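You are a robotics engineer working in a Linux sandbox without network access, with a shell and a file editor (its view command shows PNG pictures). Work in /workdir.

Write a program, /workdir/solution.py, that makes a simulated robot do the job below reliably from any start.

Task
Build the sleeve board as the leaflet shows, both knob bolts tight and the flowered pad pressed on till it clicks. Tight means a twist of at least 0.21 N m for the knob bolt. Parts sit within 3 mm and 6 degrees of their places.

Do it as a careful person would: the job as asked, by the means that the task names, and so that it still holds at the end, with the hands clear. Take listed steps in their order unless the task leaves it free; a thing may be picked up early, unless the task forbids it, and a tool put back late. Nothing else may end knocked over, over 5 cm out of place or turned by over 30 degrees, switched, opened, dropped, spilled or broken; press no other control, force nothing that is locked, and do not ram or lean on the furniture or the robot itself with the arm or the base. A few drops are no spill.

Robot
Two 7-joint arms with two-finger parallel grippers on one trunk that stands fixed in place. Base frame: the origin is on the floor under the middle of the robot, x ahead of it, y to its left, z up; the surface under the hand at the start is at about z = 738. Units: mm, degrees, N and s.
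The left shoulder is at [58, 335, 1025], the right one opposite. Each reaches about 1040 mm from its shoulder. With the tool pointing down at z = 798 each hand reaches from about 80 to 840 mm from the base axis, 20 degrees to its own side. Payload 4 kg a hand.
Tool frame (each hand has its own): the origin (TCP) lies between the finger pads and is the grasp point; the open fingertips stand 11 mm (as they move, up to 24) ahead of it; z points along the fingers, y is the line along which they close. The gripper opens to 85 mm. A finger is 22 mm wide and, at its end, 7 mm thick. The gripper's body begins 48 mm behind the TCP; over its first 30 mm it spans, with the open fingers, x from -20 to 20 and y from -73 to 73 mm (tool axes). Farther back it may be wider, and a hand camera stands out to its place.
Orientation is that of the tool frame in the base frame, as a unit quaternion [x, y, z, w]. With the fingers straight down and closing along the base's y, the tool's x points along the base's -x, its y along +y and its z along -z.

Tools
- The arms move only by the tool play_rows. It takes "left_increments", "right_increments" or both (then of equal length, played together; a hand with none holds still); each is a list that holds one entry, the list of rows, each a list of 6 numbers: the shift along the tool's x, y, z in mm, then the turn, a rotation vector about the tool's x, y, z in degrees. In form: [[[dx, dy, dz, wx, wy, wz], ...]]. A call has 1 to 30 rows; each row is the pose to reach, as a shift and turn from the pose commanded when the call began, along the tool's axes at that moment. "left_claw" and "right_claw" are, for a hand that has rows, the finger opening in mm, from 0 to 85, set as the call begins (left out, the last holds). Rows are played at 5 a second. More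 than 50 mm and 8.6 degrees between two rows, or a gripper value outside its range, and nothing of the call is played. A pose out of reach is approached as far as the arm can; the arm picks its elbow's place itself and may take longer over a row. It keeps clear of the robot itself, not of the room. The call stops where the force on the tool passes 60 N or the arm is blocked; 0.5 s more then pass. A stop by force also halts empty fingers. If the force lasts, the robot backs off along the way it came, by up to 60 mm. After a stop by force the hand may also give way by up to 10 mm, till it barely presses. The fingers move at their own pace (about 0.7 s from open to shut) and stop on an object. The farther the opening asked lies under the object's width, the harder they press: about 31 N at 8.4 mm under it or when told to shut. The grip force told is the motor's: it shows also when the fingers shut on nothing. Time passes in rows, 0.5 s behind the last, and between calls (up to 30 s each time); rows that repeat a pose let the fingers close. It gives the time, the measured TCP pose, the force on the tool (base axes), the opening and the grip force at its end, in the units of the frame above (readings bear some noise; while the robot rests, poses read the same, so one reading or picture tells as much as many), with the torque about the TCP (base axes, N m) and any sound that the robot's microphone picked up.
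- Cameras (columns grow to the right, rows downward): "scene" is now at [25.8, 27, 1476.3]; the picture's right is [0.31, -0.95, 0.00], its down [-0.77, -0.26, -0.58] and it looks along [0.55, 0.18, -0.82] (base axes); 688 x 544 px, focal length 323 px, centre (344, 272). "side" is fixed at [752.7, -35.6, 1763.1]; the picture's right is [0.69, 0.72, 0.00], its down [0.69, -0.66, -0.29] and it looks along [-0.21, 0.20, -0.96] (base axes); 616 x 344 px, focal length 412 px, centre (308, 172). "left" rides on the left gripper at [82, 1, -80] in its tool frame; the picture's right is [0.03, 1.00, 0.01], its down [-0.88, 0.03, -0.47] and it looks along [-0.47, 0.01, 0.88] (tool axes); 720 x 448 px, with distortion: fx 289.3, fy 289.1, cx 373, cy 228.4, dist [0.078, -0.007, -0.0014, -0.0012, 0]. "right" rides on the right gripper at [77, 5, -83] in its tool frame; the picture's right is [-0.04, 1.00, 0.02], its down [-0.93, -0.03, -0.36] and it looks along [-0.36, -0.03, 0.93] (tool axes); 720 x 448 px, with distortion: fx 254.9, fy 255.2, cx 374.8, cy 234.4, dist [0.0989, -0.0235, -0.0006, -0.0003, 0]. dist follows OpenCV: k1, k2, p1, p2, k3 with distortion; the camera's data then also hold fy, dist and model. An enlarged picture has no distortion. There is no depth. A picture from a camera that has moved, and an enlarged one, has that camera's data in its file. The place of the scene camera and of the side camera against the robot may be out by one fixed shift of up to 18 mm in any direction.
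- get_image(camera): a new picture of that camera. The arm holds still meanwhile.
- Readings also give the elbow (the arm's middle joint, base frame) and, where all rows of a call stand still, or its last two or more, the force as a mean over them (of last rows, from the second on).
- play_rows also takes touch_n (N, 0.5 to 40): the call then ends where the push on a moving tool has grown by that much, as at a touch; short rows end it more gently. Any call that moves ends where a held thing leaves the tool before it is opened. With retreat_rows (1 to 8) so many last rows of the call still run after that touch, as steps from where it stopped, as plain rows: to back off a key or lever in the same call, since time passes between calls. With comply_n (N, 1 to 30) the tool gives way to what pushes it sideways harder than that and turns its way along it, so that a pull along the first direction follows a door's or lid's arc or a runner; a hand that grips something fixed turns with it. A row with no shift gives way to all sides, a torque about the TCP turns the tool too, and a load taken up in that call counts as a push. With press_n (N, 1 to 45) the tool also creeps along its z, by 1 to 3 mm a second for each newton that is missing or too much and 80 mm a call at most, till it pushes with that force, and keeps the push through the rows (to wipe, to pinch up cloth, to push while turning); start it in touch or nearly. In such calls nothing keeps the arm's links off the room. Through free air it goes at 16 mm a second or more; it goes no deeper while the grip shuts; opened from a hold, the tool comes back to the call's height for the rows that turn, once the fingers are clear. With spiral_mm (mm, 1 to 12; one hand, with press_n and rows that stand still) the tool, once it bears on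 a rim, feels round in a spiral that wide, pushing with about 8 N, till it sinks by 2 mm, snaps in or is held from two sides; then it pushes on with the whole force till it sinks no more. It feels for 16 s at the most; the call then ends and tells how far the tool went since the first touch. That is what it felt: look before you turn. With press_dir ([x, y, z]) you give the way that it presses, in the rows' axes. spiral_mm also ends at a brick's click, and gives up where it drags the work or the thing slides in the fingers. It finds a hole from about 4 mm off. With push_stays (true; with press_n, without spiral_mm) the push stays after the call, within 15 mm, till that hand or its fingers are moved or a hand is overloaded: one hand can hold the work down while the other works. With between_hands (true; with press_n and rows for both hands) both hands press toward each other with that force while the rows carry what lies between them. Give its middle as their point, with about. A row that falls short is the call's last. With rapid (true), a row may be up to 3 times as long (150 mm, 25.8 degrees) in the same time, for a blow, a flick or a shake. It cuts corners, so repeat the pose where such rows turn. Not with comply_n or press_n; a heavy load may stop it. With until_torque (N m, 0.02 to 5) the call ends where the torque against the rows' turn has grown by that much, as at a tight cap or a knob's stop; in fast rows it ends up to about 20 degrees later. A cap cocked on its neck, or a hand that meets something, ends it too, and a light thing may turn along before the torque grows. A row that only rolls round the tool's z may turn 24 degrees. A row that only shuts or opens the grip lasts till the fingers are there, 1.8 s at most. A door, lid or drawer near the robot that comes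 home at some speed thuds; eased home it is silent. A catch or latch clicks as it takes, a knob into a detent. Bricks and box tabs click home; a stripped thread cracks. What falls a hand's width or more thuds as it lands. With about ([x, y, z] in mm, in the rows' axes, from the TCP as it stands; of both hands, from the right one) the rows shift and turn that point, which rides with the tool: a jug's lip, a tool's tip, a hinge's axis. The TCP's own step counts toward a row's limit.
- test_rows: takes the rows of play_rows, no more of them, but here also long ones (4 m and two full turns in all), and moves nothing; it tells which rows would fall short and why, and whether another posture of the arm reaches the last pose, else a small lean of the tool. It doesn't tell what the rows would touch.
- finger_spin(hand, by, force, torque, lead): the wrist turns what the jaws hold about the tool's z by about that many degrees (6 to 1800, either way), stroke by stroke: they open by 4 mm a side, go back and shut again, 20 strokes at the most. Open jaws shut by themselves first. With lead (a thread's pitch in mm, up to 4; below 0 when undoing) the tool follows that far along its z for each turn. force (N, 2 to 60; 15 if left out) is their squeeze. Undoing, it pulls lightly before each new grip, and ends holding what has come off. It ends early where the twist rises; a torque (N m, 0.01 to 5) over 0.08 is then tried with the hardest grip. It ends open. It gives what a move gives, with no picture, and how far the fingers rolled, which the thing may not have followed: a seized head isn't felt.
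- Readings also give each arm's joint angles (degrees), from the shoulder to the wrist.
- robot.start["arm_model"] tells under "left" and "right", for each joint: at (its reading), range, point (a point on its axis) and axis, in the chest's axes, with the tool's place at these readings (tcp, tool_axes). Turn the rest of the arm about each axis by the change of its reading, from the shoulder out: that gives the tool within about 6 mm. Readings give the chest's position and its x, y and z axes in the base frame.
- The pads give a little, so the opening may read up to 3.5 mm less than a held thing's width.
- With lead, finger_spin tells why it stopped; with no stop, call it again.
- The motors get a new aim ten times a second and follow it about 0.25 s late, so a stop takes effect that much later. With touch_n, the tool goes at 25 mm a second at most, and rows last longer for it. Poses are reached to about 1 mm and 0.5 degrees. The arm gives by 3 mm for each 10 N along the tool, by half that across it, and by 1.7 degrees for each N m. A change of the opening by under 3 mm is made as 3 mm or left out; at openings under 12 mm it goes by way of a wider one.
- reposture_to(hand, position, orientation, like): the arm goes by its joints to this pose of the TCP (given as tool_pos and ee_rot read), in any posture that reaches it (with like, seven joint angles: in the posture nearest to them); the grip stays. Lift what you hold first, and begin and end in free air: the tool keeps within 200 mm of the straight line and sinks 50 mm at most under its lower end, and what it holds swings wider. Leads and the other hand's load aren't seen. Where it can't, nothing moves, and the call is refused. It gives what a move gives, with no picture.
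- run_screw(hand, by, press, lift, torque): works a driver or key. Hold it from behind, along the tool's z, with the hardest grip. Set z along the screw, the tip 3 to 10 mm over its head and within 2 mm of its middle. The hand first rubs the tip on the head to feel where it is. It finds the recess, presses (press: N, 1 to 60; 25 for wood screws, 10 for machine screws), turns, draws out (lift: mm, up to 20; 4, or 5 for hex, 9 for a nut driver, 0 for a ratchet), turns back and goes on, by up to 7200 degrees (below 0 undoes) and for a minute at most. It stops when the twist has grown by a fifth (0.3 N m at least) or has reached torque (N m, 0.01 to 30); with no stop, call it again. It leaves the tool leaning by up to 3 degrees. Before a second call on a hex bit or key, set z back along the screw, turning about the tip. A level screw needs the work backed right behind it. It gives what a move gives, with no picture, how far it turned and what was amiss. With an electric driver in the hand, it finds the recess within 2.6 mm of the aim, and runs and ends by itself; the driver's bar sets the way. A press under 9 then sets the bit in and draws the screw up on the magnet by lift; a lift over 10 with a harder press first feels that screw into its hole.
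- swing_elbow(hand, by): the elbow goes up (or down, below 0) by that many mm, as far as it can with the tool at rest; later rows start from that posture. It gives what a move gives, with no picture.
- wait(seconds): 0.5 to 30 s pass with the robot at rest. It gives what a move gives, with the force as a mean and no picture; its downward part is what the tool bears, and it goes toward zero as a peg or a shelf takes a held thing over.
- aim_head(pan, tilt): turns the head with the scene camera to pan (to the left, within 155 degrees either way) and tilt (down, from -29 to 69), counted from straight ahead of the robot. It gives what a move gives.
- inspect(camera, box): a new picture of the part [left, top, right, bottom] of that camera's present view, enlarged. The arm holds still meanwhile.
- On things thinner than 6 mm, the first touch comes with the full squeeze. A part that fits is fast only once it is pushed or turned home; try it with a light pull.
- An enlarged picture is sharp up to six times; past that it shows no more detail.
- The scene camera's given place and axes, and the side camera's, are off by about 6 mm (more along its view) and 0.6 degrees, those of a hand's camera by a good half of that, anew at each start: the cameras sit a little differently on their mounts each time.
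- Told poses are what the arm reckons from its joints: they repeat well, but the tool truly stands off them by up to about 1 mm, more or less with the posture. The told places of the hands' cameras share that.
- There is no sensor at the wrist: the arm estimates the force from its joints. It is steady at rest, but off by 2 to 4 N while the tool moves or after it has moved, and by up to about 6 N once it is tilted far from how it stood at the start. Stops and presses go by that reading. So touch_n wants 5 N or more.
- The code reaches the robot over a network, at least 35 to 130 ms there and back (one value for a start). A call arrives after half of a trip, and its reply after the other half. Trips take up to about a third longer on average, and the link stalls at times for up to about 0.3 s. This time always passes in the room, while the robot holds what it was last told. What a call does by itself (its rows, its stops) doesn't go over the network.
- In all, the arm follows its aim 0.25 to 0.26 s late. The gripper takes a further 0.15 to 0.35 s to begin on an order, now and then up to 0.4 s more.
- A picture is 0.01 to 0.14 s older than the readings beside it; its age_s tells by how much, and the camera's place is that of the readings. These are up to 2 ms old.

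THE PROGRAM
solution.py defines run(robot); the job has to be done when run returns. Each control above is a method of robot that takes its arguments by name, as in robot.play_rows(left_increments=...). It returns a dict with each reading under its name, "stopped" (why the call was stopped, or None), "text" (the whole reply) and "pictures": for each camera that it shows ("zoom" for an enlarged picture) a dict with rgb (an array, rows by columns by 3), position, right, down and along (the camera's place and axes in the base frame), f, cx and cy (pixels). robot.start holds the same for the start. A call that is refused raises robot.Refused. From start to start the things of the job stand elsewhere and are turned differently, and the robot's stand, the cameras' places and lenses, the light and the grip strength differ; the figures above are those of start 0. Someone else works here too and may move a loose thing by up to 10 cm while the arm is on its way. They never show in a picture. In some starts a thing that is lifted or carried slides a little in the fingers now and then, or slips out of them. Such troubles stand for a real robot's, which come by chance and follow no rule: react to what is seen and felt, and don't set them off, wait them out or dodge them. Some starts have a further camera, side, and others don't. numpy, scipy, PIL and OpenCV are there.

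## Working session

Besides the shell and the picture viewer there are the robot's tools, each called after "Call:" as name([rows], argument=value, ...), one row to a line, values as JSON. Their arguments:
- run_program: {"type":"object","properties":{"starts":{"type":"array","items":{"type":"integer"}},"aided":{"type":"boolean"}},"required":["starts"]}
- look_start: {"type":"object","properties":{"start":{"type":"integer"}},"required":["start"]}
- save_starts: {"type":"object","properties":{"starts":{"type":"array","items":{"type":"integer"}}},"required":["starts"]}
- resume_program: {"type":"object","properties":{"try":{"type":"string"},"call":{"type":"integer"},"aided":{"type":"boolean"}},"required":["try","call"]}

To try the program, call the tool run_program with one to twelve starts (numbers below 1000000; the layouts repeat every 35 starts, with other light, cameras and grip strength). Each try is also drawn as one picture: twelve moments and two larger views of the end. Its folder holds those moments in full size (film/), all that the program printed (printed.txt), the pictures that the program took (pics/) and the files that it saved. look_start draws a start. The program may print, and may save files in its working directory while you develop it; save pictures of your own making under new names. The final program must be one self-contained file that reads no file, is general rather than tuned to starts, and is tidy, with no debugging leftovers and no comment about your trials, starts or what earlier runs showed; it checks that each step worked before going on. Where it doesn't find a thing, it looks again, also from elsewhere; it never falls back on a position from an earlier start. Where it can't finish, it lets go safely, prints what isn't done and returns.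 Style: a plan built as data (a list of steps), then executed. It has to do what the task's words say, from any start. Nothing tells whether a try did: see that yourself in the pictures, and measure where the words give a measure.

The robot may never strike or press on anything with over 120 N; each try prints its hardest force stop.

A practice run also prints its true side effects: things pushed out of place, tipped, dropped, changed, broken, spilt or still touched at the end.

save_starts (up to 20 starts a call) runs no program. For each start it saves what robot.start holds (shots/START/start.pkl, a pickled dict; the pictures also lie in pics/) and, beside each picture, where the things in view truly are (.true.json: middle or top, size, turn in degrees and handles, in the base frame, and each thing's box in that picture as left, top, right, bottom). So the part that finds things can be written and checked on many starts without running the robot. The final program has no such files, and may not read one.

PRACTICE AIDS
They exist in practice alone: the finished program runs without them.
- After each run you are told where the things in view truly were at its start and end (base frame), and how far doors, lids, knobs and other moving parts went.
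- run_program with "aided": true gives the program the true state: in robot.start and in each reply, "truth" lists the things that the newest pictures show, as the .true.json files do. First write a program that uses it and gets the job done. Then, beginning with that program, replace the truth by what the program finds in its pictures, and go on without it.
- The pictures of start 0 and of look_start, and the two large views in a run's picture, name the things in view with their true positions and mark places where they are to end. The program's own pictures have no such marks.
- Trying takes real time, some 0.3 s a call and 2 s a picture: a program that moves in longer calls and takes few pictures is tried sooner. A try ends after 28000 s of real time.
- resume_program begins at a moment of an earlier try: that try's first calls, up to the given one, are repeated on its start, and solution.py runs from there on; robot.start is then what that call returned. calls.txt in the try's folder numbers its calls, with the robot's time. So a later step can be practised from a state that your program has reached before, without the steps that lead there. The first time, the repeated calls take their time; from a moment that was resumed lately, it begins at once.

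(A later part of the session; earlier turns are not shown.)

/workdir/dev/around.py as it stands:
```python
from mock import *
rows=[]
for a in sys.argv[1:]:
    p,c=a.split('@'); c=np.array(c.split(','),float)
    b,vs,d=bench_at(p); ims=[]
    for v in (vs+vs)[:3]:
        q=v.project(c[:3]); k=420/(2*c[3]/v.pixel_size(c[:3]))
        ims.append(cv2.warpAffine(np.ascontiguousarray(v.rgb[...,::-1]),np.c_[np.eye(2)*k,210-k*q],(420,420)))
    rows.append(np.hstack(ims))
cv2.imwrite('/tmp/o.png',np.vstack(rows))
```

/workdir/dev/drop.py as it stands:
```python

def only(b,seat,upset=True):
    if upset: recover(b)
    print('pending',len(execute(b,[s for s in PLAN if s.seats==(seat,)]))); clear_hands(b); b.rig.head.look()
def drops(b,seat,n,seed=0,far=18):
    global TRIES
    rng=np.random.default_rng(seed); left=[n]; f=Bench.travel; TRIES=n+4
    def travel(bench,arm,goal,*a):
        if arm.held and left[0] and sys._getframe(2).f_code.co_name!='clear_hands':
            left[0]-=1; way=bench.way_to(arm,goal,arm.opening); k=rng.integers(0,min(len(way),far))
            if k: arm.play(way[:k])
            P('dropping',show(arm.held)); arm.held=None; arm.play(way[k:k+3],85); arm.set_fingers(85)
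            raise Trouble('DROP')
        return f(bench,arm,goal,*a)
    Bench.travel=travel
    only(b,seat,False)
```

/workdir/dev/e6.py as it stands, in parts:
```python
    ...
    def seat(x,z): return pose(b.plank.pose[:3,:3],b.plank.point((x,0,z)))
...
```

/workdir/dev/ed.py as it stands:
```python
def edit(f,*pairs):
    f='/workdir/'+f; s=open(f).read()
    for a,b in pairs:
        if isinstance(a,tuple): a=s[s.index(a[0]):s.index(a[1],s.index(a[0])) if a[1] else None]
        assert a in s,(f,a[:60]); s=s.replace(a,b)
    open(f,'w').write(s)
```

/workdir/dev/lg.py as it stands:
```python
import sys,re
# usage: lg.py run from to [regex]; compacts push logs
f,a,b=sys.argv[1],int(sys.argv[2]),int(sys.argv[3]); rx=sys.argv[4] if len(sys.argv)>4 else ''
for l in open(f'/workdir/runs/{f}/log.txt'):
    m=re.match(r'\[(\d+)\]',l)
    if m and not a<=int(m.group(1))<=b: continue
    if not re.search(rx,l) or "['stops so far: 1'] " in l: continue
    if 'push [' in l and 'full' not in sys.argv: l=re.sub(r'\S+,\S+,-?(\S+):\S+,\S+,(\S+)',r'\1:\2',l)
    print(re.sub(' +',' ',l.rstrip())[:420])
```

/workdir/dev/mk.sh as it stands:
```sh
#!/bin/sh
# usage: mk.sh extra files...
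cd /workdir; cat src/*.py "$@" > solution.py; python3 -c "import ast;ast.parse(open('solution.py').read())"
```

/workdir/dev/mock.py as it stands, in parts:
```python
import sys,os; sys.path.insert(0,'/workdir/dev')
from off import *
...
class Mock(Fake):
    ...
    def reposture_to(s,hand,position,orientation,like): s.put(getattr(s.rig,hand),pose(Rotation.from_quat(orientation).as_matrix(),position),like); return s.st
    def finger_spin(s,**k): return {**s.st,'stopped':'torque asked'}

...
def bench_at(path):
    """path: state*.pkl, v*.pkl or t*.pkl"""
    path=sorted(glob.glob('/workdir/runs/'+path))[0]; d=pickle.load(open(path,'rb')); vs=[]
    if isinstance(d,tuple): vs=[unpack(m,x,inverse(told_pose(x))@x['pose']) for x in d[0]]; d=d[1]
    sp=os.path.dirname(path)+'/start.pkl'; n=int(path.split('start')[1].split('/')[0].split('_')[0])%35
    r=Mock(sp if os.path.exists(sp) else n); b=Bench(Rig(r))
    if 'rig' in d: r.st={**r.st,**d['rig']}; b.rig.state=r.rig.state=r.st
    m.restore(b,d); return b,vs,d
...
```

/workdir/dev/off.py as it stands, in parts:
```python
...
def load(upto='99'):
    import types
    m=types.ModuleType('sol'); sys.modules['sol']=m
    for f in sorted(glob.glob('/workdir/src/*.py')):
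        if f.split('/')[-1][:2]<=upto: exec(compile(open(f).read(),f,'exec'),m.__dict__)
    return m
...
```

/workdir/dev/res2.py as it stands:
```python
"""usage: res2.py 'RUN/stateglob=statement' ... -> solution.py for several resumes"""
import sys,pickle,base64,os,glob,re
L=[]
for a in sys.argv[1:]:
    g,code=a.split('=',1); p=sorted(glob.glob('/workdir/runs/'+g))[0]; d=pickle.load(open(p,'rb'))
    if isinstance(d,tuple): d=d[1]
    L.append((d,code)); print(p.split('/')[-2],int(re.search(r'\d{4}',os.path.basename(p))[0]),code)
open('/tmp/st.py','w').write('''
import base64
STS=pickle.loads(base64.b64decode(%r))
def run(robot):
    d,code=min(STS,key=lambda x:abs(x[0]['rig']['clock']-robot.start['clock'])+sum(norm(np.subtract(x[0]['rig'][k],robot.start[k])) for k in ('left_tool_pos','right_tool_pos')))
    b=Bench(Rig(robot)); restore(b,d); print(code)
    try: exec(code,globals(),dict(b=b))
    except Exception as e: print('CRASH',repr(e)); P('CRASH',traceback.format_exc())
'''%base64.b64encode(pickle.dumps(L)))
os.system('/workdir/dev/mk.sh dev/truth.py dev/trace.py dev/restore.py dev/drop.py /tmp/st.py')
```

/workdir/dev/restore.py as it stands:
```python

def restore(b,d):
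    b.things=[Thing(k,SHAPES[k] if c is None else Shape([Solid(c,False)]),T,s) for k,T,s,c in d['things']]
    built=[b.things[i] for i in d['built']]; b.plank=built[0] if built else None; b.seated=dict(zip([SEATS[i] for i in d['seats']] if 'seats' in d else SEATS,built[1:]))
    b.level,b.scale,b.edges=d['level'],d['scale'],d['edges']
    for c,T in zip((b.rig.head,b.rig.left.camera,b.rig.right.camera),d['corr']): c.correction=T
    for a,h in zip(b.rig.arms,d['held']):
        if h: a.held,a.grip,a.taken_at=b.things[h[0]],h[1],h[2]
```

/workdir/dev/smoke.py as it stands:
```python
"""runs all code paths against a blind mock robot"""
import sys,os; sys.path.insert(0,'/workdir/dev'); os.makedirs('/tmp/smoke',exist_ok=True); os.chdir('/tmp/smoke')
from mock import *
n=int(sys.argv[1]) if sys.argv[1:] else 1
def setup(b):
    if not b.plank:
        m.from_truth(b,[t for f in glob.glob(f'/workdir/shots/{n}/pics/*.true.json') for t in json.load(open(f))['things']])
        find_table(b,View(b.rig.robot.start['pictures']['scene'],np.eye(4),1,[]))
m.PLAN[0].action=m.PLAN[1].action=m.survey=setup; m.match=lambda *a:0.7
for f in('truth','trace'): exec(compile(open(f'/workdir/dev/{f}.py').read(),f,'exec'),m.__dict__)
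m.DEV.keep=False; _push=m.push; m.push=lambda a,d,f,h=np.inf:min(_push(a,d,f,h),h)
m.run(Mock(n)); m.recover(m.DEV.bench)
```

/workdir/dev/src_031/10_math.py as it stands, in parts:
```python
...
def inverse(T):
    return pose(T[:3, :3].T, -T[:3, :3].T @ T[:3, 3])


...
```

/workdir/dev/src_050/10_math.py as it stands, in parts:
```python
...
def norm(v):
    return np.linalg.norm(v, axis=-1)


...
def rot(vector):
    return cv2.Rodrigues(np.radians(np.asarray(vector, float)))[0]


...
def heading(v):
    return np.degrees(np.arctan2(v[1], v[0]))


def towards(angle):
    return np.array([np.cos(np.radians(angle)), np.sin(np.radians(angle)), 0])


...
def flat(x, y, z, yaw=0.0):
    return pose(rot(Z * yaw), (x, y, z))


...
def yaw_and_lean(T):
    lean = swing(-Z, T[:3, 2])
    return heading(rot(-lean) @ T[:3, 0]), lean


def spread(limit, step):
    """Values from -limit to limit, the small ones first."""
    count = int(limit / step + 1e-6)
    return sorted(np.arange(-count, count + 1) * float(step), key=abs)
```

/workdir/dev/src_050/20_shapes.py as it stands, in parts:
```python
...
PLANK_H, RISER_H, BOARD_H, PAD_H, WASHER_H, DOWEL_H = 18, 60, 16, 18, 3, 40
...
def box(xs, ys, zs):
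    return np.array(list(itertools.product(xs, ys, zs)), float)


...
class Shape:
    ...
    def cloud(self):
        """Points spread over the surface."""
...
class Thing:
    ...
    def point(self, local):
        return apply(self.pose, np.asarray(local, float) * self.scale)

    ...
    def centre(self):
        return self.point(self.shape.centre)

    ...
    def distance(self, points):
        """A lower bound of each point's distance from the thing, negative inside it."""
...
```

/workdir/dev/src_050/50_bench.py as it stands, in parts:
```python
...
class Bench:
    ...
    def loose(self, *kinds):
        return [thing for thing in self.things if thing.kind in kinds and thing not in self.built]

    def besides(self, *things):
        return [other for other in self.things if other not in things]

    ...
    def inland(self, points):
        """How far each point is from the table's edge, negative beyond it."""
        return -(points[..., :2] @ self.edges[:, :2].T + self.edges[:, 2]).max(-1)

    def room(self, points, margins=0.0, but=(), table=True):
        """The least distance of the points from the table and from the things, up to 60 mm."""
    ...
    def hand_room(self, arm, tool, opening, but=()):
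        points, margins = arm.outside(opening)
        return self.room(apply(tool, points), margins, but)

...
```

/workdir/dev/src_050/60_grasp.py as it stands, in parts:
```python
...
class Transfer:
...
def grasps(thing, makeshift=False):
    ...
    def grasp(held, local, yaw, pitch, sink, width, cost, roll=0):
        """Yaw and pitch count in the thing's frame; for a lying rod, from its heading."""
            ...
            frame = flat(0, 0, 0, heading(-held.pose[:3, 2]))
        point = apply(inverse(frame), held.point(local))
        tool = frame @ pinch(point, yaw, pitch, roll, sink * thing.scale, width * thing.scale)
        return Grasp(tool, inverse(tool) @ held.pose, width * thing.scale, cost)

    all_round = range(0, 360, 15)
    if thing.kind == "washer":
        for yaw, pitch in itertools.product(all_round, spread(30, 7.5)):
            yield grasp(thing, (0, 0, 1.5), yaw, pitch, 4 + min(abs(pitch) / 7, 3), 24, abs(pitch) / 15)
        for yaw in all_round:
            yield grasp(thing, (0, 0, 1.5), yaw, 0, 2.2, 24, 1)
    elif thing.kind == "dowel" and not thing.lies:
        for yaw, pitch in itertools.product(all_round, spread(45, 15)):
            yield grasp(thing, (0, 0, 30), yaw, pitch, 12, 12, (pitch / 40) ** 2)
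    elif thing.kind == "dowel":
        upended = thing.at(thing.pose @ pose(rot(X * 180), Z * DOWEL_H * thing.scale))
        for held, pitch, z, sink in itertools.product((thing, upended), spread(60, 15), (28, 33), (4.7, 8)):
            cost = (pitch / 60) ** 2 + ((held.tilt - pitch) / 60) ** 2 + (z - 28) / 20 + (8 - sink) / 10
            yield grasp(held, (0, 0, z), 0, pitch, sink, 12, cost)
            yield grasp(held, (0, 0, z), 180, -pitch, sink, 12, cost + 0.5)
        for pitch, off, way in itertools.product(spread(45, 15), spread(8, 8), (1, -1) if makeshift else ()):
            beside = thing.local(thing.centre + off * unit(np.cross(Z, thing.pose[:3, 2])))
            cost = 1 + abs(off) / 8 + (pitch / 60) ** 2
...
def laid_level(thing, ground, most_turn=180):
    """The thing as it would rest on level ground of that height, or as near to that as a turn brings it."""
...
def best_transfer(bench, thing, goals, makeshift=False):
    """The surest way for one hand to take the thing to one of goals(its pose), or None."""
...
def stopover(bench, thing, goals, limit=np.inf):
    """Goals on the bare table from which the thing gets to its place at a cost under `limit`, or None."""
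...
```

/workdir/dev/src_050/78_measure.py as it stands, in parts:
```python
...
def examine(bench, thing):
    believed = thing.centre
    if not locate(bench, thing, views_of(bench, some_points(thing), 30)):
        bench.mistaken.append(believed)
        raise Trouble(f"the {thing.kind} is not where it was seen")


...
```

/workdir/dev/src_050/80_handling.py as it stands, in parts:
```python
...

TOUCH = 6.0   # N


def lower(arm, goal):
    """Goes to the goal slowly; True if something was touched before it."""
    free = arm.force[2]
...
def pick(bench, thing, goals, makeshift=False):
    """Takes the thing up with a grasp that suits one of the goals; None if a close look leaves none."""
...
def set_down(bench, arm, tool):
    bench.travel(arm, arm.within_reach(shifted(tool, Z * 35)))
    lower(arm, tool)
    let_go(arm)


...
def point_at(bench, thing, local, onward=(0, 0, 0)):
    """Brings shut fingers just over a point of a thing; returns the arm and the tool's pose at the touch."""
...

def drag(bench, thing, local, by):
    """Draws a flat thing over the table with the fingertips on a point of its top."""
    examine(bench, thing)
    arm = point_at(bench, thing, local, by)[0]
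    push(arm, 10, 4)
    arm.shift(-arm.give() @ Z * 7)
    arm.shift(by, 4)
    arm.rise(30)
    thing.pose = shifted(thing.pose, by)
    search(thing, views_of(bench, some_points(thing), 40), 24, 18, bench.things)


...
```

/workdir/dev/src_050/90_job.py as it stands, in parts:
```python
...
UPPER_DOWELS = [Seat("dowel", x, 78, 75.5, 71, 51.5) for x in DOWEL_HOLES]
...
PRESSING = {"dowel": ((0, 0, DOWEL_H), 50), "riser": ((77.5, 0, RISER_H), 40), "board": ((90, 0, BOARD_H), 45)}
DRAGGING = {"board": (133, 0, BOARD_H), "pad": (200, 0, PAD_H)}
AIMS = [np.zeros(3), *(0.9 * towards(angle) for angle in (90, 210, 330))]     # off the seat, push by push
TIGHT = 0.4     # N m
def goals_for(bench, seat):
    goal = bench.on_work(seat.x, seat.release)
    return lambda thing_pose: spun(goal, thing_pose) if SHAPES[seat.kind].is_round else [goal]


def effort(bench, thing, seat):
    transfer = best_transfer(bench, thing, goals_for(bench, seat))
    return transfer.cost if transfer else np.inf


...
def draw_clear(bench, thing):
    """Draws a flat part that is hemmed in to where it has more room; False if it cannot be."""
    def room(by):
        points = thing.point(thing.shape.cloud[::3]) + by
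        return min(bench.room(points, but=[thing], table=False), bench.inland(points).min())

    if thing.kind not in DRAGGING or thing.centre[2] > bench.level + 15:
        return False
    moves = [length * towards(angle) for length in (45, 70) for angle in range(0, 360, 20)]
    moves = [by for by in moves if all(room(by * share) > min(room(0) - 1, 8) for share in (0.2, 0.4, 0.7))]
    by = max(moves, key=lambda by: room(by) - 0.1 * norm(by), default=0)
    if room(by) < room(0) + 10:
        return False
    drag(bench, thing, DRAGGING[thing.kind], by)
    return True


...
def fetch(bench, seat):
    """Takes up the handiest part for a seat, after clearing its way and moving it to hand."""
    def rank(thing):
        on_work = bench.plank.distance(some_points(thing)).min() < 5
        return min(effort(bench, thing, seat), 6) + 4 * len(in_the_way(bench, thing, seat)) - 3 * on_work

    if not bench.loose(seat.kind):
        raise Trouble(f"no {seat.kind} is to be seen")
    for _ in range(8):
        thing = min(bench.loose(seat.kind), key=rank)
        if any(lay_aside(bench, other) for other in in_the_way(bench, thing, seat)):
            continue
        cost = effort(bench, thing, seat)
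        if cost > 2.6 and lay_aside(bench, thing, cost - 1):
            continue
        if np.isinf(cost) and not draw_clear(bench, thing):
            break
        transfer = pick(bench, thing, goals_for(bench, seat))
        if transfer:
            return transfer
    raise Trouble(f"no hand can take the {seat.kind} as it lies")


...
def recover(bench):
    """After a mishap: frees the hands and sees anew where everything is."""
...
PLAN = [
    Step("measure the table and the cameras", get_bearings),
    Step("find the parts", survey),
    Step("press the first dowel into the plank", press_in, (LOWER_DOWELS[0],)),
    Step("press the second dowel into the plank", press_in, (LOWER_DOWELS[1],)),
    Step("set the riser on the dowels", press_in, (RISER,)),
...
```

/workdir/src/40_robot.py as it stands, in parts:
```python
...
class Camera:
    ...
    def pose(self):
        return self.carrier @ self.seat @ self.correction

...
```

View /workdir/runs/050_start203/film.png

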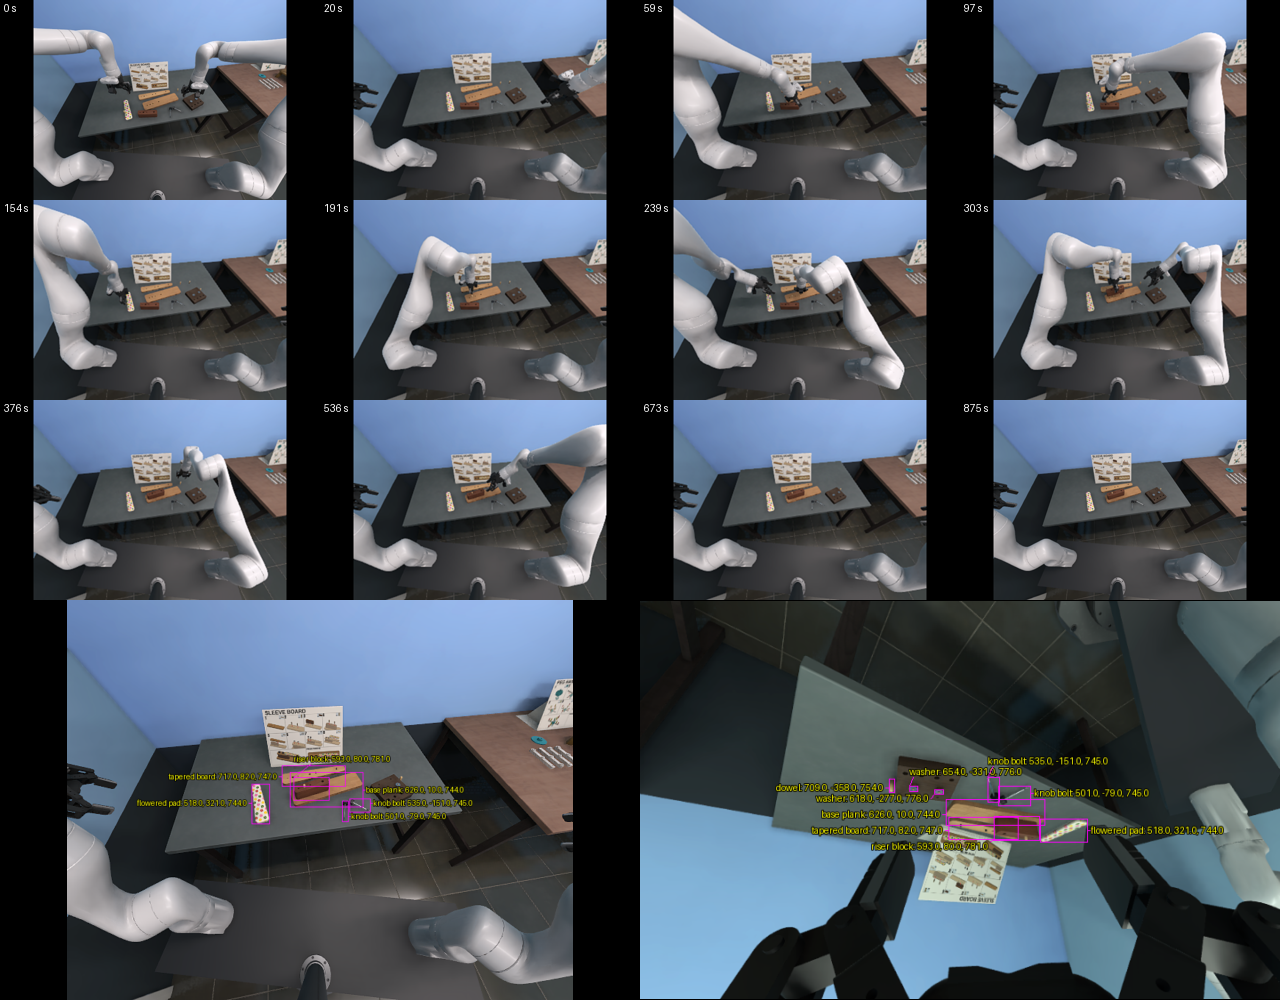

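```bash
cd /workdir; ls shots | tr '\n' ' '; python3 - <<'EOF'
import json,glob
for n in (28,):
    seen={}
    for f in glob.glob(f'/workdir/shots/{n}/pics/*.true.json'):
        for t in json.load(open(f))['things']: seen[(t['name'],tuple(t['centre']))]=t.get('yaw')
    for k,v in seen.items(): print(k,v)
EOF
ls dev; dev/py dev/around.py '050_start203/stock0330*@709,-358,755,70'
```

```text
0 1 10 1003 11 12 13 14 15 16 17 18 19 2 20 21 22 23 24 25 26 27 28 29 3 30 31 32 33 34 35 36 38 4 5 52 55 6 7 70 73 8 9 ('base plank', (626.0, 13.0, 744.0)) -65.0
('riser block', (467.0, 120.0, 764.0)) -85.0
('tapered board', (717.0, 82.0, 747.0)) -71.0
('dowel', (469.0, 324.0, 771.0)) 174.0
('dowel', (807.0, -261.0, 754.0)) -123.0
('dowel', (790.0, -162.0, 754.0)) -23.0
('washer', (618.0, -277.0, 776.0)) -41.0
('washer', (654.0, -331.0, 776.0)) -67.0
('flowered pad', (518.0, 321.0, 744.0)) 24.0
('knob bolt', (501.0, -79.0, 745.0)) 177.0
('knob bolt', (535.0, -151.0, 745.0)) -175.0
('hardware stand', (636.0, -303.0, 758.0)) -57.0
around.py
base0.py
drop.py
e1.py
e2.py
e3.py
e4.py
e5.py
e6.py
e7.py
e8.py
e9.py
ed.py
exp_base.py
geo.py
lg.py
located.py
mk.sh
mock.py
mont.py
odd.py
off.py
peek.py
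py
raised.py
res.py
res2.py
restore.py
seated.py
smoke.py
src_025
src_026
src_028
src_031
src_050
st.py
stats.py
sum.py
sv.py
trace.py
truth.py
views.py
why.py
```

View /tmp/o.png

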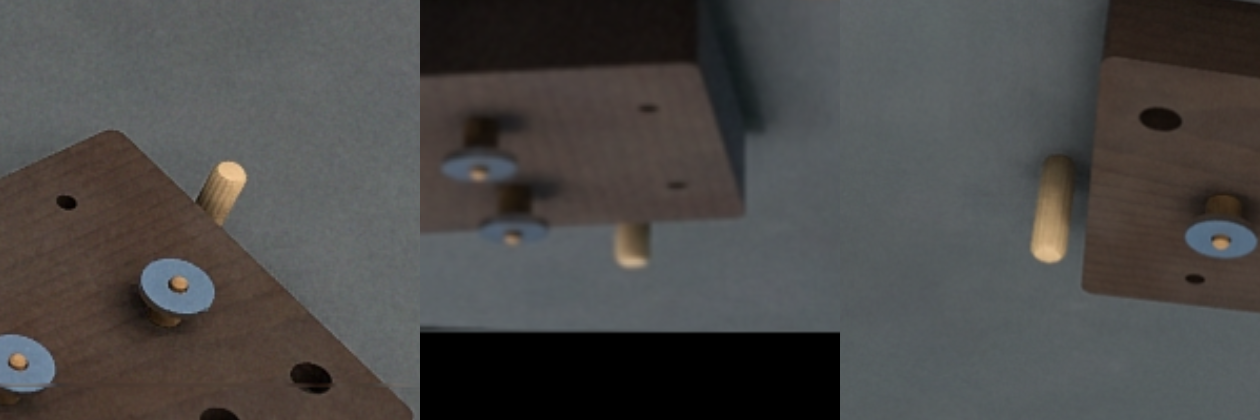

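```bash
cd /workdir; cat > /tmp/e.py <<'EOF'
import sys; sys.path.insert(0,'/workdir/dev')
from ed import edit
edit('src/60_grasp.py',
('''            yield grasp(thing, (0, 0, 30), yaw, pitch, 12, 12, (pitch / 40) ** 2)
''','''            yield grasp(thing, Z * 30, yaw, pitch, 12, 12, (pitch / 40) ** 2)
        for yaw, pitch in itertools.product(all_round, spread(30, 15)):     # for one that stands close by something
            yield grasp(thing, Z * 36, yaw, pitch, 4 + abs(pitch) / 8, 12, 1.2 + (pitch / 40) ** 2)
            for off in (-5, 5):
                yield grasp(thing, Z * 30 + off * towards(yaw), yaw, pitch, 9, 12, 0.8 + (pitch / 40) ** 2)
'''))
EOF
python3 /tmp/e.py; cat > dev/hemmed.py <<'EOF'
"""random close placements: which cannot be fetched"""
from mock import *
import time
kind,mode,stepno,count=sys.argv[1],sys.argv[2],sys.argv[3],int(sys.argv[4]); rng=np.random.default_rng(int(sys.argv[5]) if sys.argv[5:] else 0)
runs=[p.split('/')[-1] for p in sorted(glob.glob('/workdir/runs/050_*')+glob.glob('/workdir/runs/03[01]_*')+glob.glob('/workdir/runs/028_*')) if glob.glob(p+f'/state*_{stepno}.pkl')]
res=[]
for i in range(count):
    run=runs[i%len(runs)]; b,_,d=bench_at(f'{run}/state*_{stepno}.pkl'); seat=PLAN[int(stepno)].seats[0]
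    t=b.loose(kind)[0]; others=[o for o in b.besides(t) if o.kind!='leaflet']
    for _ in range(5000):
        o=others[rng.integers(len(others))]; p=o.point(o.shape.cloud[rng.integers(len(o.shape.cloud))])+rng.normal(0,25+t.shape.radius/3,3)
        t.pose=flat(*p[:2],b.level,rng.uniform(0,360))@pose(rot(Y*90*(mode=='lie')))
        t.pose=laid_level(t,b.level).pose; pts=t.point(t.shape.cloud)
        if 1<b.room(pts,but=[t],table=False)<8 and b.inland(pts).min()>10 and min(t.distance(o.point(o.shape.cloud)).min() for o in others)>1: break
    t0=time.time(); c=effort(b,t,seat); s=np.isfinite(c) or stopover(b,t,goals_for(b,seat)) is not None
    res.append((np.isfinite(c),s))
    if not s: print(run,t.centre.round(),round(heading(t.pose[:3,2*t.lies])),[(o.kind,round(o.distance(pts).min())) for o in b.besides(t) if o.distance(pts).min()<15],round(time.time()-t0))
print(kind,mode,np.mean(res,0))
EOF
cat > /tmp/a.py <<'EOF'
from mock import *
import time
b,_,d=bench_at('050_start203/state0335*'); t=b.loose('dowel')[0]; t0=time.time()
tr=best_transfer(b,t,goals_for(b,UPPER_DOWELS[1])); print(tr.cost,tr.grasp.cost,tr.grasp.grip[:3,3],yaw_and_lean(tr.grasp.tool),time.time()-t0, b.hand_room(tr.arm,tr.grasp.tool,tr.opening,[t]))
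EOF
dev/py /tmp/a.py; (time dev/py dev/hemmed.py dowel stand 05 100) 2>&1 | tail -20
```

```text
1.11060843741311 0.8 [-4.68  0.   43.91] (np.float64(-59.99999999999999), array([ 0., -0.,  0.])) 0.42472314834594727 3.2800552989576692
dowel stand [1. 1.]

real	0m50.732s
user	0m50.446s
sys	0m0.176s
```

```bash
cd /workdir; (dev/py dev/hemmed.py dowel lie 05 60 2>&1 | tail -20 > /tmp/h1.txt; dev/py dev/hemmed.py washer stand 08 60 2>&1 | tail -25 > /tmp/h3.txt) & (dev/py dev/hemmed.py bolt lie 10 60 2>&1 | tail -20 > /tmp/h2.txt); wait; cat /tmp/h[123].txt
```

```text
Still running in the background as job /tmp/bash_jobs.1000/48f2744af581 (pid 22188).
```

```bash
cat /tmp/h[123].txt; ps aux | grep hemmed | head
```

```text
028_start131 [621.  51. 742.] 149 [('bolt', 3)] 23
028_start154 [ 518. -135.  737.] -143 [('plank', 4)] 26
030_start186 [ 433. -259.  751.] -64 [('bolt', 2), ('bolt', 6)] 25
031_start187 [ 572. -293.  746.] -87 [('bolt', 2)] 21
031_start190 [ 390. -253.  755.] -48 [('stand', 5), ('bolt', 6)] 23
050_start198 [644.  -0. 752.] -155 [('bolt', 2)] 19
050_start203 [ 618. -203.  741.] 175 [('stand', 5)] 19
028_start134 [884. -71. 741.] -170 [('bolt', 1)] 4
031_start193 [464.  -5. 747.] -114 [('plank', 6), ('bolt', 8)] 41
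028_start110 [ 458. -288.  752.] -97 [('bolt', 2)] 23
dowel lie [0.53 0.83]
bolt lie [0.62 1.  ]
agent    22426  0.0  0.0   4320  2632 ?        S    21:37   0:00 grep hemmed
```

```bash
cd /workdir; kill 22210; cat > /tmp/e.py <<'EOF'
import sys; sys.path.insert(0,'/workdir/dev')
from ed import edit
edit('src/80_handling.py',
('''def drag(bench, thing, local, by):
    """Draws a flat thing over the table with the fingertips on a point of its top."""
    examine(bench, thing)
    arm = point_at(bench, thing, local, by)[0]
''','''def drag(bench, thing, by):
    """Draws a thing over the table with the fingertips on its top."""
    examine(bench, thing)
    local, height = DRAGGING[thing.kind]
    arm = point_at(bench, thing, thing.local(thing.point(local) + Z * height * thing.scale), by)[0]
'''),
('''TOUCH = 6.0   # N
''','''TOUCH = 6.0   # N

# Where a lying thing is touched to drag it: a point of it, and how far its top is above that.
DRAGGING = {"board": (133 * X, BOARD_H), "pad": (200 * X, PAD_H), "washer": (0 * X, WASHER_H), "dowel": (20 * Z, 5.9)}
'''))
edit('src/90_job.py',
('''DRAGGING = {"board": (133, 0, BOARD_H), "pad": (200, 0, PAD_H)}
''',''),
('''    """Draws a flat part that is hemmed in to where it has more room; False if it cannot be."""''',
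'''    """Draws a part that lies hemmed in to where it has more room; False if it cannot be."""'''),
('for length in (45, 70) for','for length in (25, 45, 70) for'),
('drag(bench, thing, DRAGGING[thing.kind], by)','drag(bench, thing, by)'))
EOF
python3 /tmp/e.py; grep -l "drag\|draw_clear" runs/*/log.txt | head; grep -n "push \[10\.  4\.\]" runs/*/log.txt | cut -c1-100; grep -n "push \[10  4\]" runs/*/log.txt | cut -c1-100
```

```text
runs/030_start186/log.txt
runs/036_start190/log.txt
runs/027_start109/log.txt:3:[10]   push [10  4] [-0.7  2.1 -0.1] -0.1,0.0,-0.8:-1,1,-0 0.0,0.1,-2.0:
```

```bash
cd /workdir; cat > /tmp/e.py <<'EOF'
import sys; sys.path.insert(0,'/workdir/dev')
from ed import edit
edit('src/60_grasp.py',
('''        for yaw in all_round:
            yield grasp(thing, (0, 0, 1.5), yaw, 0, 2.2, 24, 1)
''','''        for yaw, off in itertools.product(all_round, spread(5, 5)):
            yield grasp(thing, Z * 1.5 + off * towards(yaw), yaw, 0, 2.2, 24, 1 + abs(off) / 6)
'''),
('yield grasp(thing, (0, 0, 1.5), yaw, pitch,','yield grasp(thing, Z * 1.5, yaw, pitch,'))
EOF
python3 /tmp/e.py; cat >> dev/drop.py <<'EOF'
def dragtest(b,seat):
    """lays the part on the table, drags it twice, then fits it"""
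    t=min(b.loose(seat.kind),key=lambda t:effort(b,t,seat))
    spots=box(range(380,650,20),range(-350,350,20),[b.level]); spot=max(spots,key=lambda s:b.room(s[None]+Z*10,table=False)+min(b.inland(s),150)/10)
    tilt=90*(seat.kind=='dowel')
    tr=pick(b,t,lambda T:[flat(*(spot+Z*(7 if tilt else .5)),y)@pose(rot(Y*tilt))@pose(T[:3,:3]) for y in range(0,360,15)])
    set_down(b,tr.arm,tr.goal@inverse(tr.arm.grip)); recover(b)
    t=min(b.loose(seat.kind),key=lambda t:norm(t.centre-spot))
    for ang in (0,90,45):
        by=25*towards(heading(t.pose[:3,2 if tilt else 0])+ang); c=t.centre
        drag(b,t,by); print('dragged',by.round(),(t.centre-c).round())
        try: examine(b,t)
        except Trouble: recover(b); t=min(b.loose(seat.kind),key=lambda t:norm(t.centre-spot)); print('lost')
        print('  now',(t.centre-c).round())
    b.things=[o for o in b.things if o is t or o not in b.loose(seat.kind)]
    only(b,seat,False)
EOF
python3 dev/smoke.py 1 | tail -5; grep -c CRASH /tmp/smoke/log.txt; python3 dev/res2.py '050_start208/state*_06*=dragtest(b,UPPER_DOWELS[1])' '050_start202/state*_08*=dragtest(b,WASHERS[0])' '050_start203/state0306*=print([s.text for s in execute(b,PLAN[6:])])'
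```

```text
CRASH AttributeError("'Mock' object has no attribute 'swing_elbow'")
2
050_start208 282 dragtest(b,UPPER_DOWELS[1])
050_start202 407 dragtest(b,WASHERS[0])
050_start203 306 print([s.text for s in execute(b,PLAN[6:])])
```

```bash
cd /workdir; sed -i "s/^    def finger_spin(s,\*\*k)/    def swing_elbow(s,**k): return s.st\n&/" dev/mock.py; python3 dev/smoke.py 1 | tail -5; grep -c CRASH /tmp/smoke/log.txt; python3 dev/res2.py '050_start208/state*_06*=dragtest(b,UPPER_DOWELS[1])' '050_start202/state*_08*=dragtest(b,WASHERS[0])' '050_start203/state0306*=print([s.text for s in execute(b,PLAN[6:])])'
```

```text
The sleeve board is built.
0
050_start208 282 dragtest(b,UPPER_DOWELS[1])
050_start202 407 dragtest(b,WASHERS[0])
050_start203 306 print([s.text for s in execute(b,PLAN[6:])])
```

Call:
resume_program(try="050_start208", call=282)

```text
start 208: the program ran to its end; ended at 377 s after 3 calls; force stops 0; side effects: none; picture: runs/051_start208/film.png
truly, at the start (base frame, mm): base plank middle [519.0, 66.0, 744.0], turned -82.0 degrees; riser block middle [497.0, 443.0, 764.0], turned 72.0 degrees; tapered board middle [641.0, 276.0, 746.0], turned -71.0 degrees; dowel middle [563.0, -63.0, 772.0], turned 137.0 degrees; dowel middle [351.0, -71.0, 754.0], turned 161.0 degrees; dowel middle [453.0, -42.0, 754.0], turned -25.0 degrees; washer middle [466.0, -210.0, 778.0], turned 76.0 degrees; washer middle [467.0, -280.0, 778.0], turned -96.0 degrees; flowered pad middle [379.0, 93.0, 744.0], turned -74.0 degrees; knob bolt middle [686.0, -215.0, 744.0], turned -16.0 degrees; knob bolt middle [652.0, -70.0, 744.0], turned 126.0 degrees; hardware stand middle [466.0, -245.0, 758.0], turned -90.0 degrees; leaflet middle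 [879.0, 18.0, 875.0], turned -96.0 degrees
truly, at the end (base frame, mm): base plank middle [519.0, 66.0, 744.0], turned -82.0 degrees; riser block middle [508.0, 148.0, 782.0], turned -82.0 degrees; tapered board middle [641.0, 276.0, 746.0], turned -71.0 degrees; dowel middle [503.0, 184.0, 758.0], turned 143.0 degrees; dowel middle [338.0, 52.0, 754.0], turned -101.0 degrees; dowel middle [503.0, 184.0, 805.0], turned 141.0 degrees; washer middle [466.0, -210.0, 778.0], turned 76.0 degrees; washer middle [467.0, -280.0, 778.0], turned -96.0 degrees; flowered pad middle [379.0, 93.0, 744.0], turned -74.0 degrees; knob bolt middle [686.0, -215.0, 744.0], turned -16.0 degrees; knob bolt middle [652.0, -70.0, 744.0], turned 126.0 degrees; leaflet middle [879.0, 18.0, 875.0], turned -96.0 degrees; hardware stand middle [466.0, -245.0, 758.0], turned -90.0 degrees
dragtest(b,UPPER_DOWELS[1])
CRASH AttributeError("'NoneType' object has no attribute 'arm'")
```

Call:
resume_program(try="050_start202", call=407)

```text
start 202: the program ran to its end; ended at 726 s after 154 calls; force stops 0; side effects: none; picture: runs/052_start202/film.png
truly, at the start (base frame, mm): base plank middle [532.0, 138.0, 744.0], turned -103.0 degrees; riser block middle [601.0, 445.0, 764.0], turned -14.0 degrees; tapered board middle [694.0, 141.0, 746.0], turned -102.0 degrees; dowel middle [462.0, 156.0, 754.0], turned 50.0 degrees; dowel middle [513.0, -327.0, 754.0], turned -91.0 degrees; dowel middle [552.0, -249.0, 754.0], turned -60.0 degrees; dowel middle [359.0, -42.0, 772.0], turned -105.0 degrees; washer middle [488.0, -139.0, 777.0], turned -106.0 degrees; washer middle [465.0, -202.0, 777.0], turned 54.0 degrees; flowered pad middle [370.0, 54.0,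 744.0], turned -91.0 degrees; knob bolt middle [346.0, -173.0, 744.0], turned -116.0 degrees; knob bolt middle [637.0, -154.0, 744.0], turned 55.0 degrees; hardware stand middle [476.0, -170.0, 758.0], turned -109.0 degrees; leaflet middle [883.0, 59.0, 877.0], turned -99.0 degrees
truly, at the end (base frame, mm): base plank middle [533.0, 140.0, 744.0], turned -103.0 degrees; riser block middle [551.0, 218.0, 781.0], turned -103.0 degrees; tapered board middle [533.0, 139.0, 822.0], turned -103.0 degrees; dowel middle [538.0, 163.0, 803.0], turned -65.0 degrees; dowel middle [559.0, 252.0, 804.0], turned -32.0 degrees; dowel middle [558.0, 252.0, 758.0], turned -105.0 degrees; washer middle [566.0, 281.0, 827.0], turned -95.0 degrees; washer middle [465.0, -202.0, 777.0], turned 54.0 degrees; flowered pad middle [370.0, 54.0, 744.0], turned -91.0 degrees; knob bolt middle [346.0, -173.0, 744.0], turned -116.0 degrees; knob bolt middle [637.0, -154.0, 744.0], turned 55.0 degrees
dragtest(b,WASHERS[0])
dragged [25.  0.  0.] [23.  0.  0.]
  now [23.  0.  0.]
dragged [-3. 25.  0.] [-3. 20.  0.]
  now [-2. 20.  0.]
dragged [20. 15.  0.] [17. 13. -0.]
  now [17. 13. -0.]
pending 0
```

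Call:
resume_program(try="050_start203", call=306)

```text
start 203: the program ran to its end; ended at 1529 s after 529 calls; force stops 0; side effects: none; picture: runs/053_start203/film.png
truly, at the start (base frame, mm): base plank middle [626.0, 13.0, 744.0], turned -65.0 degrees; riser block middle [467.0, 120.0, 764.0], turned -85.0 degrees; tapered board middle [717.0, 82.0, 747.0], turned -71.0 degrees; dowel middle [469.0, 324.0, 771.0], turned 174.0 degrees; dowel middle [807.0, -261.0, 754.0], turned -123.0 degrees; dowel middle [790.0, -162.0, 754.0], turned -23.0 degrees; washer middle [618.0, -277.0, 776.0], turned -41.0 degrees; washer middle [654.0, -331.0, 776.0], turned -67.0 degrees; flowered pad middle [518.0, 321.0, 744.0], turned 24.0 degrees; knob bolt middle [501.0, -79.0, 745.0], turned 177.0 degrees; knob bolt middle [535.0, -151.0, 745.0], turned -175.0 degrees; hardware stand middle [636.0, -303.0, 758.0], turned -57.0 degrees
truly, at the end (base frame, mm): base plank middle [625.0, 9.0, 744.0], turned -65.0 degrees; riser block middle [592.0, 79.0, 781.0], turned -65.0 degrees; tapered board middle [625.0, 9.0, 820.0], turned -65.0 degrees; dowel middle [577.0, 110.0, 802.0], turned -20.0 degrees; washer middle [564.0, 136.0, 825.0], turned -8.0 degrees; washer middle [588.0, 85.0, 825.0], turned -71.0 degrees; flowered pad middle [649.0, -42.0, 832.0], turned -65.0 degrees; knob bolt middle [588.0, 85.0, 792.0], turned 93.0 degrees; knob bolt middle [564.0, 136.0, 791.0], turned 132.0 degrees
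print([s.text for s in execute(b,PLAN[6:])])
[]
```

```bash
cd /workdir; sed -i 's/tilt=90\*(seat/tilt=65*(seat/' dev/drop.py; python3 dev/res2.py '050_start208/state*_06*=dragtest(b,UPPER_DOWELS[1])'; dev/py dev/lg.py 050_start207 550 720 | cut -c1-330
```

```text
050_start208 282 dragtest(b,UPPER_DOWELS[1])
[550] measure_seated bolt[427.7 278.9 798.8] y78.0 t0.3 m0.86 0.89 0.76 0.93
[550] seated True [0.86 0.4 5.56]
[550] STEP 11 put the second knob bolt in cpu 117
[556] locate bolt[ 259.9 -214.7 745.1] y25.3 t82.2 m0.65 0.69 0.82 0.45
[561] picked bolt left cost 2.3 lean 30 open 28.4 of 27.8 F 31.3
[565] measure_grip bolt[435. 223.6 905.2] y24.4 t2.3 m0.78 1.00 0.72
[565] grip change [-2.55 -0.06 2.59] [59.89 -2.26 48.54] plank [-0.31 -0.36 0. ] open 28.4
[568] measure_grip bolt[433.5 222.4 886.8] y24.3 t0.3 m0.77 1.00 0.72
[568] grip change [-0.14 -0.23 -0.02] [-0.02 0.05 0.12] plank [0.08 0.16 0. ] open 28.4
[576] push [4.36 9. ] [ 2.2 -2.7 -0.6] 1.0:-1 2.2:-0 2.2:4 2.2:8 2.2:10 2.2:5
[587] push [78.29 9. ] [ 2.1 -2.2 -1.3] 0.8:0 0.8:4 0.9:7 0.9:11 0.9:3
[599] push [78.5 9. ] [ 0.4 -3.3 -2.5] 0.9:-1 0.9:1 1.1:4 1.1:9 1.0:2
[611] push [78.3 9. ] [ 1. -1.3 -1.4] 0.7:-2 0.8:2 0.9:5 0.9:11 0.7:4
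[626] push [79.3 9. ] [ 1. -2.1 -1.9] 1.2:-1 1.9:2 1.9:7 2.0:11 1.8:0
[630] measure_grip bolt[435. 221.6 889.2] y24.3 t0.7 m0.76 1.00 0.71
[630] grip change [ 0.67 0.12 -0.6 ] [0.19 0.48 0.1 ] plank [-0.14 -0.3 0. ] open 28.4
[633] measure_grip bolt[433.6 222.6 887.1] y24.6 t0.9 m0.75 1.00 0.70
[633] grip change [-1.06 -0.08 1.04] [-0.35 -0.75 -0.31] plank [0.31 0.44 0. ] open 28.4
[640] push [4.74 9. ] [ 0.9 0.1 -1.4] 0.9:-2 2.5:2 2.6:4 2.6:7 2.7:11 2.4:4
[653] push [78.52 9. ] [ 0.9 -1.4 -1.2] 1.1:-1 1.1:4 1.2:8 1.1:2
[663] push [78.52 9. ] [ 2. -1.9 -0.8] 0.8:0 0.9:5 0.9:6 1.0:11 1.0:2
[673] push [78.32 9. ] [ 0.4 -2.5 -0.4] 0.8:0 0.9:5 0.9:7 1.0:11 1.0:3
[684] push [77.52 9. ] [ 2.8 -3.3 -2. ] 0.3:1 0.3:4 0.4:8 0.4:2
[689] measure_grip bolt[432.7 222.4 889.2] y24.3 t1.3 m0.76 1.00 0.72
[689] grip change [ 1.46 0.54 -0.9 ] [0.11 1.13 0.54] plank [-0.25 -0.14 0. ] open 28.4
[692] measure_grip bolt[433. 220.6 886.9] y24.0 t2.8 m0.83 1.00 0.80
[692] grip change [ 2.91 0.14 -4.16] [0.2 3.01 0.06] plank [ 0.05 -0.16 0. ] open 28.4
[698] push [4.17 9. ] [ 1. -2.3 -2.2] 1.1:-3 2.3:-0 2.4:4 2.4:8 2.3:0
[708] push [78.03 9. ] [ 1.2 -1.2 -2. ] 0.7:0 0.8:4 0.8:8 0.8:2
```

Call:
resume_program(try="050_start208", call=282)

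```text
start 208: the program ran to its end; ended at 591 s after 166 calls; force stops 0; side effects: none; picture: runs/054_start208/film.png
truly, at the start (base frame, mm): base plank middle [519.0, 66.0, 744.0], turned -82.0 degrees; riser block middle [497.0, 443.0, 764.0], turned 72.0 degrees; tapered board middle [641.0, 276.0, 746.0], turned -71.0 degrees; dowel middle [563.0, -63.0, 772.0], turned 137.0 degrees; dowel middle [351.0, -71.0, 754.0], turned 161.0 degrees; dowel middle [453.0, -42.0, 754.0], turned -25.0 degrees; washer middle [466.0, -210.0, 778.0], turned 76.0 degrees; washer middle [467.0, -280.0, 778.0], turned -96.0 degrees; flowered pad middle [379.0, 93.0, 744.0], turned -74.0 degrees; knob bolt middle [686.0, -215.0, 744.0], turned -16.0 degrees; knob bolt middle [652.0, -70.0, 744.0], turned 126.0 degrees; hardware stand middle [466.0, -245.0, 758.0], turned -90.0 degrees; leaflet middle [879.0, 18.0, 875.0], turned -96.0 degrees
truly, at the end (base frame, mm): base plank middle [519.0, 66.0, 744.0], turned -82.0 degrees; riser block middle [508.0, 147.0, 782.0], turned -83.0 degrees; tapered board middle [641.0, 276.0, 746.0], turned -71.0 degrees; dowel middle [515.0, 90.0, 805.0], turned 157.0 degrees; dowel middle [503.0, 184.0, 805.0], turned 141.0 degrees; washer middle [466.0, -210.0, 778.0], turned 76.0 degrees; washer middle [467.0, -280.0, 778.0], turned -96.0 degrees; flowered pad middle [379.0, 93.0, 744.0], turned -74.0 degrees; knob bolt middle [686.0, -215.0, 744.0], turned -16.0 degrees; knob bolt middle [652.0, -70.0, 744.0], turned 126.0 degrees
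dragtest(b,UPPER_DOWELS[1])
dragged [  8. -24.   0.] [  7. -22.  -0.]
  now [  7. -22.  -0.]
dragged [24.  8.  0.] [11.  4. -0.]
  now [11.  4. -0.]
dragged [ 22. -11.   0.] [ 14. -11.  -0.]
  now [ 14. -11.  -0.]
pending 0
```

```bash
cd /workdir; cat dev/st.py; dev/py dev/st.py 050_start207 0.9 f0568 f0692
```

```text
import sys,glob,cv2,numpy as np
k=float(sys.argv[2]); ims=[cv2.imread(sorted(glob.glob(f'/workdir/runs/{sys.argv[1]}/{p}*'))[0]) for p in sys.argv[3:]]
ims=[i[:np.nonzero(i.max((1,2))>12)[0].max()+1] for i in ims]
w=max(i.shape[1] for i in ims); cv2.imwrite('/tmp/o.png',cv2.resize(np.vstack([np.pad(i,((0,0),(0,w-i.shape[1]),(0,0))) for i in ims]),None,fx=k,fy=k,interpolation=cv2.INTER_AREA))
```

View /tmp/o.png

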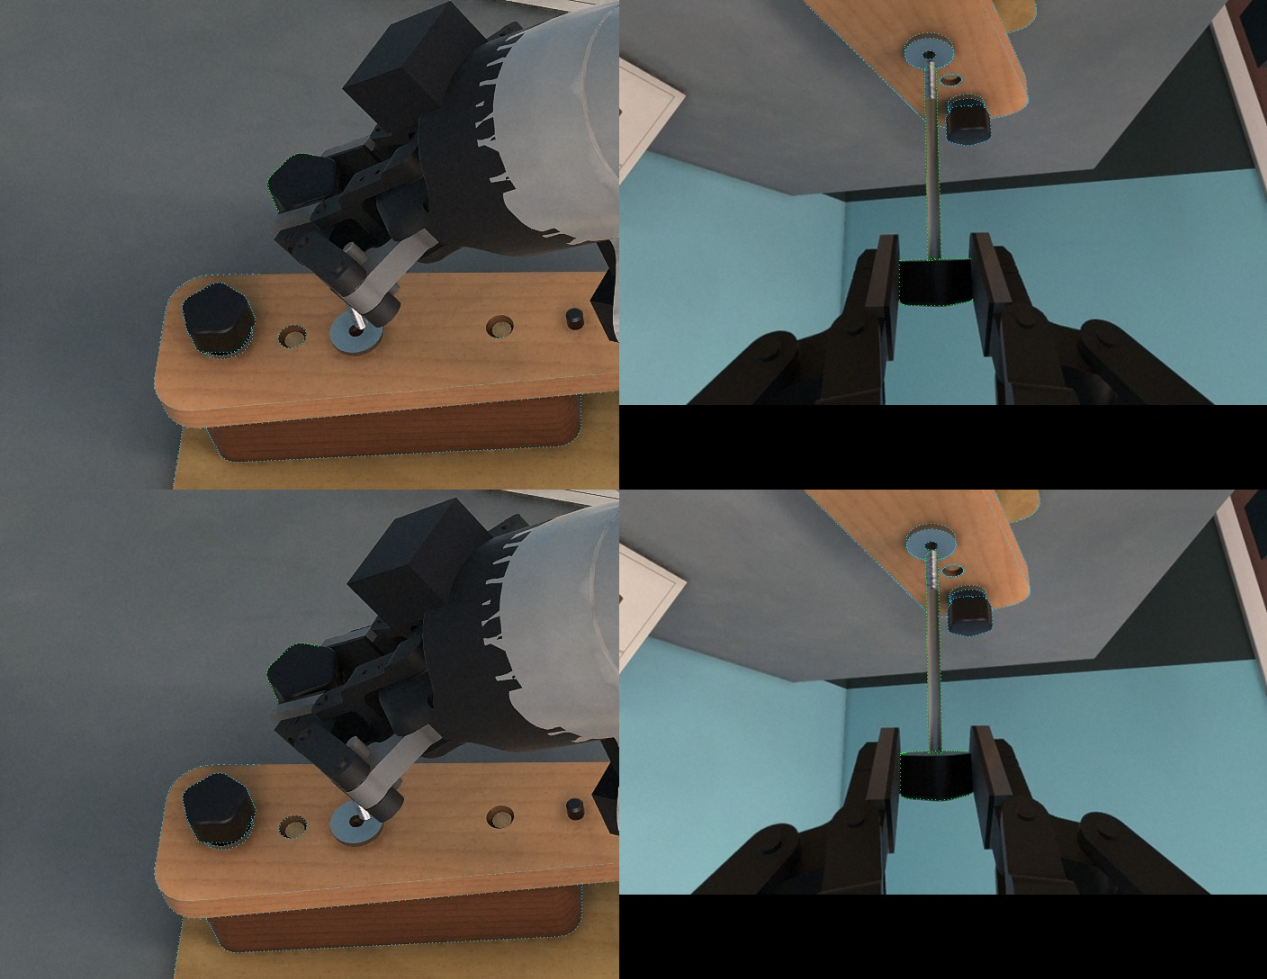

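```bash
cd /workdir; sed -i 's/if cost > 2.6 and lay_aside/if cost > 2 and lay_aside/' src/90_job.py; grep -h "finger_spin" runs/050_start196/log.txt runs/050_start199/log.txt | cut -c1-330; grep -h "heard" runs/050*/log.txt runs/03[01]*/log.txt | sed 's/.*heard/heard/' | cut -c1-60 | sort | uniq -c;  grep -h "finger_spin" runs/050*/log.txt runs/03[01]*/log.txt | sed 's/[0-9.]\+/N/g' | sort | uniq -c | cut -c1-350; dev/py dev/lg.py 050_start199 142 150 | cut -c1-300
```

```text
[699]   ! finger_spin ['fingers rolled: 1030.0', 'strokes: 6']
[709]   ! finger_spin ['fingers rolled: 1030.0', 'strokes: 6']
[716]   ! finger_spin ['fingers rolled: 26.0', 'strokes: 2', 'stopped: the twist at the wrist rose to the torque asked for']
[717]   ! finger_spin ['fingers rolled: 60.0', 'strokes: 3']
[733]   ! finger_spin ['fingers rolled: 970.0', 'strokes: 6']
[744]   ! finger_spin ['fingers rolled: 1020.0', 'strokes: 6']
[752]   ! finger_spin ['fingers rolled: 393.0', 'strokes: 4', 'stopped: it turns too hard, or the strokes slip, at about 0.38 N m']
[765]   ! finger_spin ['fingers rolled: 2.0', 'strokes: 2', 'stopped: the twist at the wrist rose to the torque asked for']
[766]   ! finger_spin ['fingers rolled: 60.0', 'strokes: 1']
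[661]   ! finger_spin ['fingers rolled: 1030.0', 'strokes: 6']
[672]   ! finger_spin ['fingers rolled: 1030.0', 'strokes: 6']
[684]   ! finger_spin ['fingers rolled: 450.0', 'strokes: 4', 'stopped: it turns too hard, or the strokes slip, at about 0.33 N m']
[692]   ! finger_spin ['fingers rolled: 1.0', 'strokes: 2', 'stopped: the twist at the wrist rose to the torque asked for']
[693]   ! finger_spin ['fingers rolled: 60.0', 'strokes: 2']
[706]   ! finger_spin ['fingers rolled: 830.0', 'strokes: 6']
[715]   ! finger_spin ['fingers rolled: 1030.0', 'strokes: 6']
[725]   ! finger_spin ['fingers rolled: 683.0', 'strokes: 6', 'stopped: the twist at the wrist rose to the torque asked for']
[726]   ! finger_spin ['fingers rolled: 60.0', 'strokes: 1']
     20 heard: snap']
      2 [N]   ! finger_spin ['fingers rolled: N', 'strokes: N', 'stopped: it turns too hard, or the strokes slip, at about N N m']
     57 [N]   ! finger_spin ['fingers rolled: N', 'strokes: N', 'stopped: the twist at the wrist rose to the torque asked for']
     96 [N]   ! finger_spin ['fingers rolled: N', 'strokes: N']
[142] pressed -0.7
[142] STEP 3 press the second dowel into the plank cpu 71
[144] ! swing_elbow ['left hand out of reach, approached as far as the arm can: row 1']
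[146] locate dowel[ 386.1 -132.2 762.4] y-1.5 t0.0 m0.96 0.96 0.97
```

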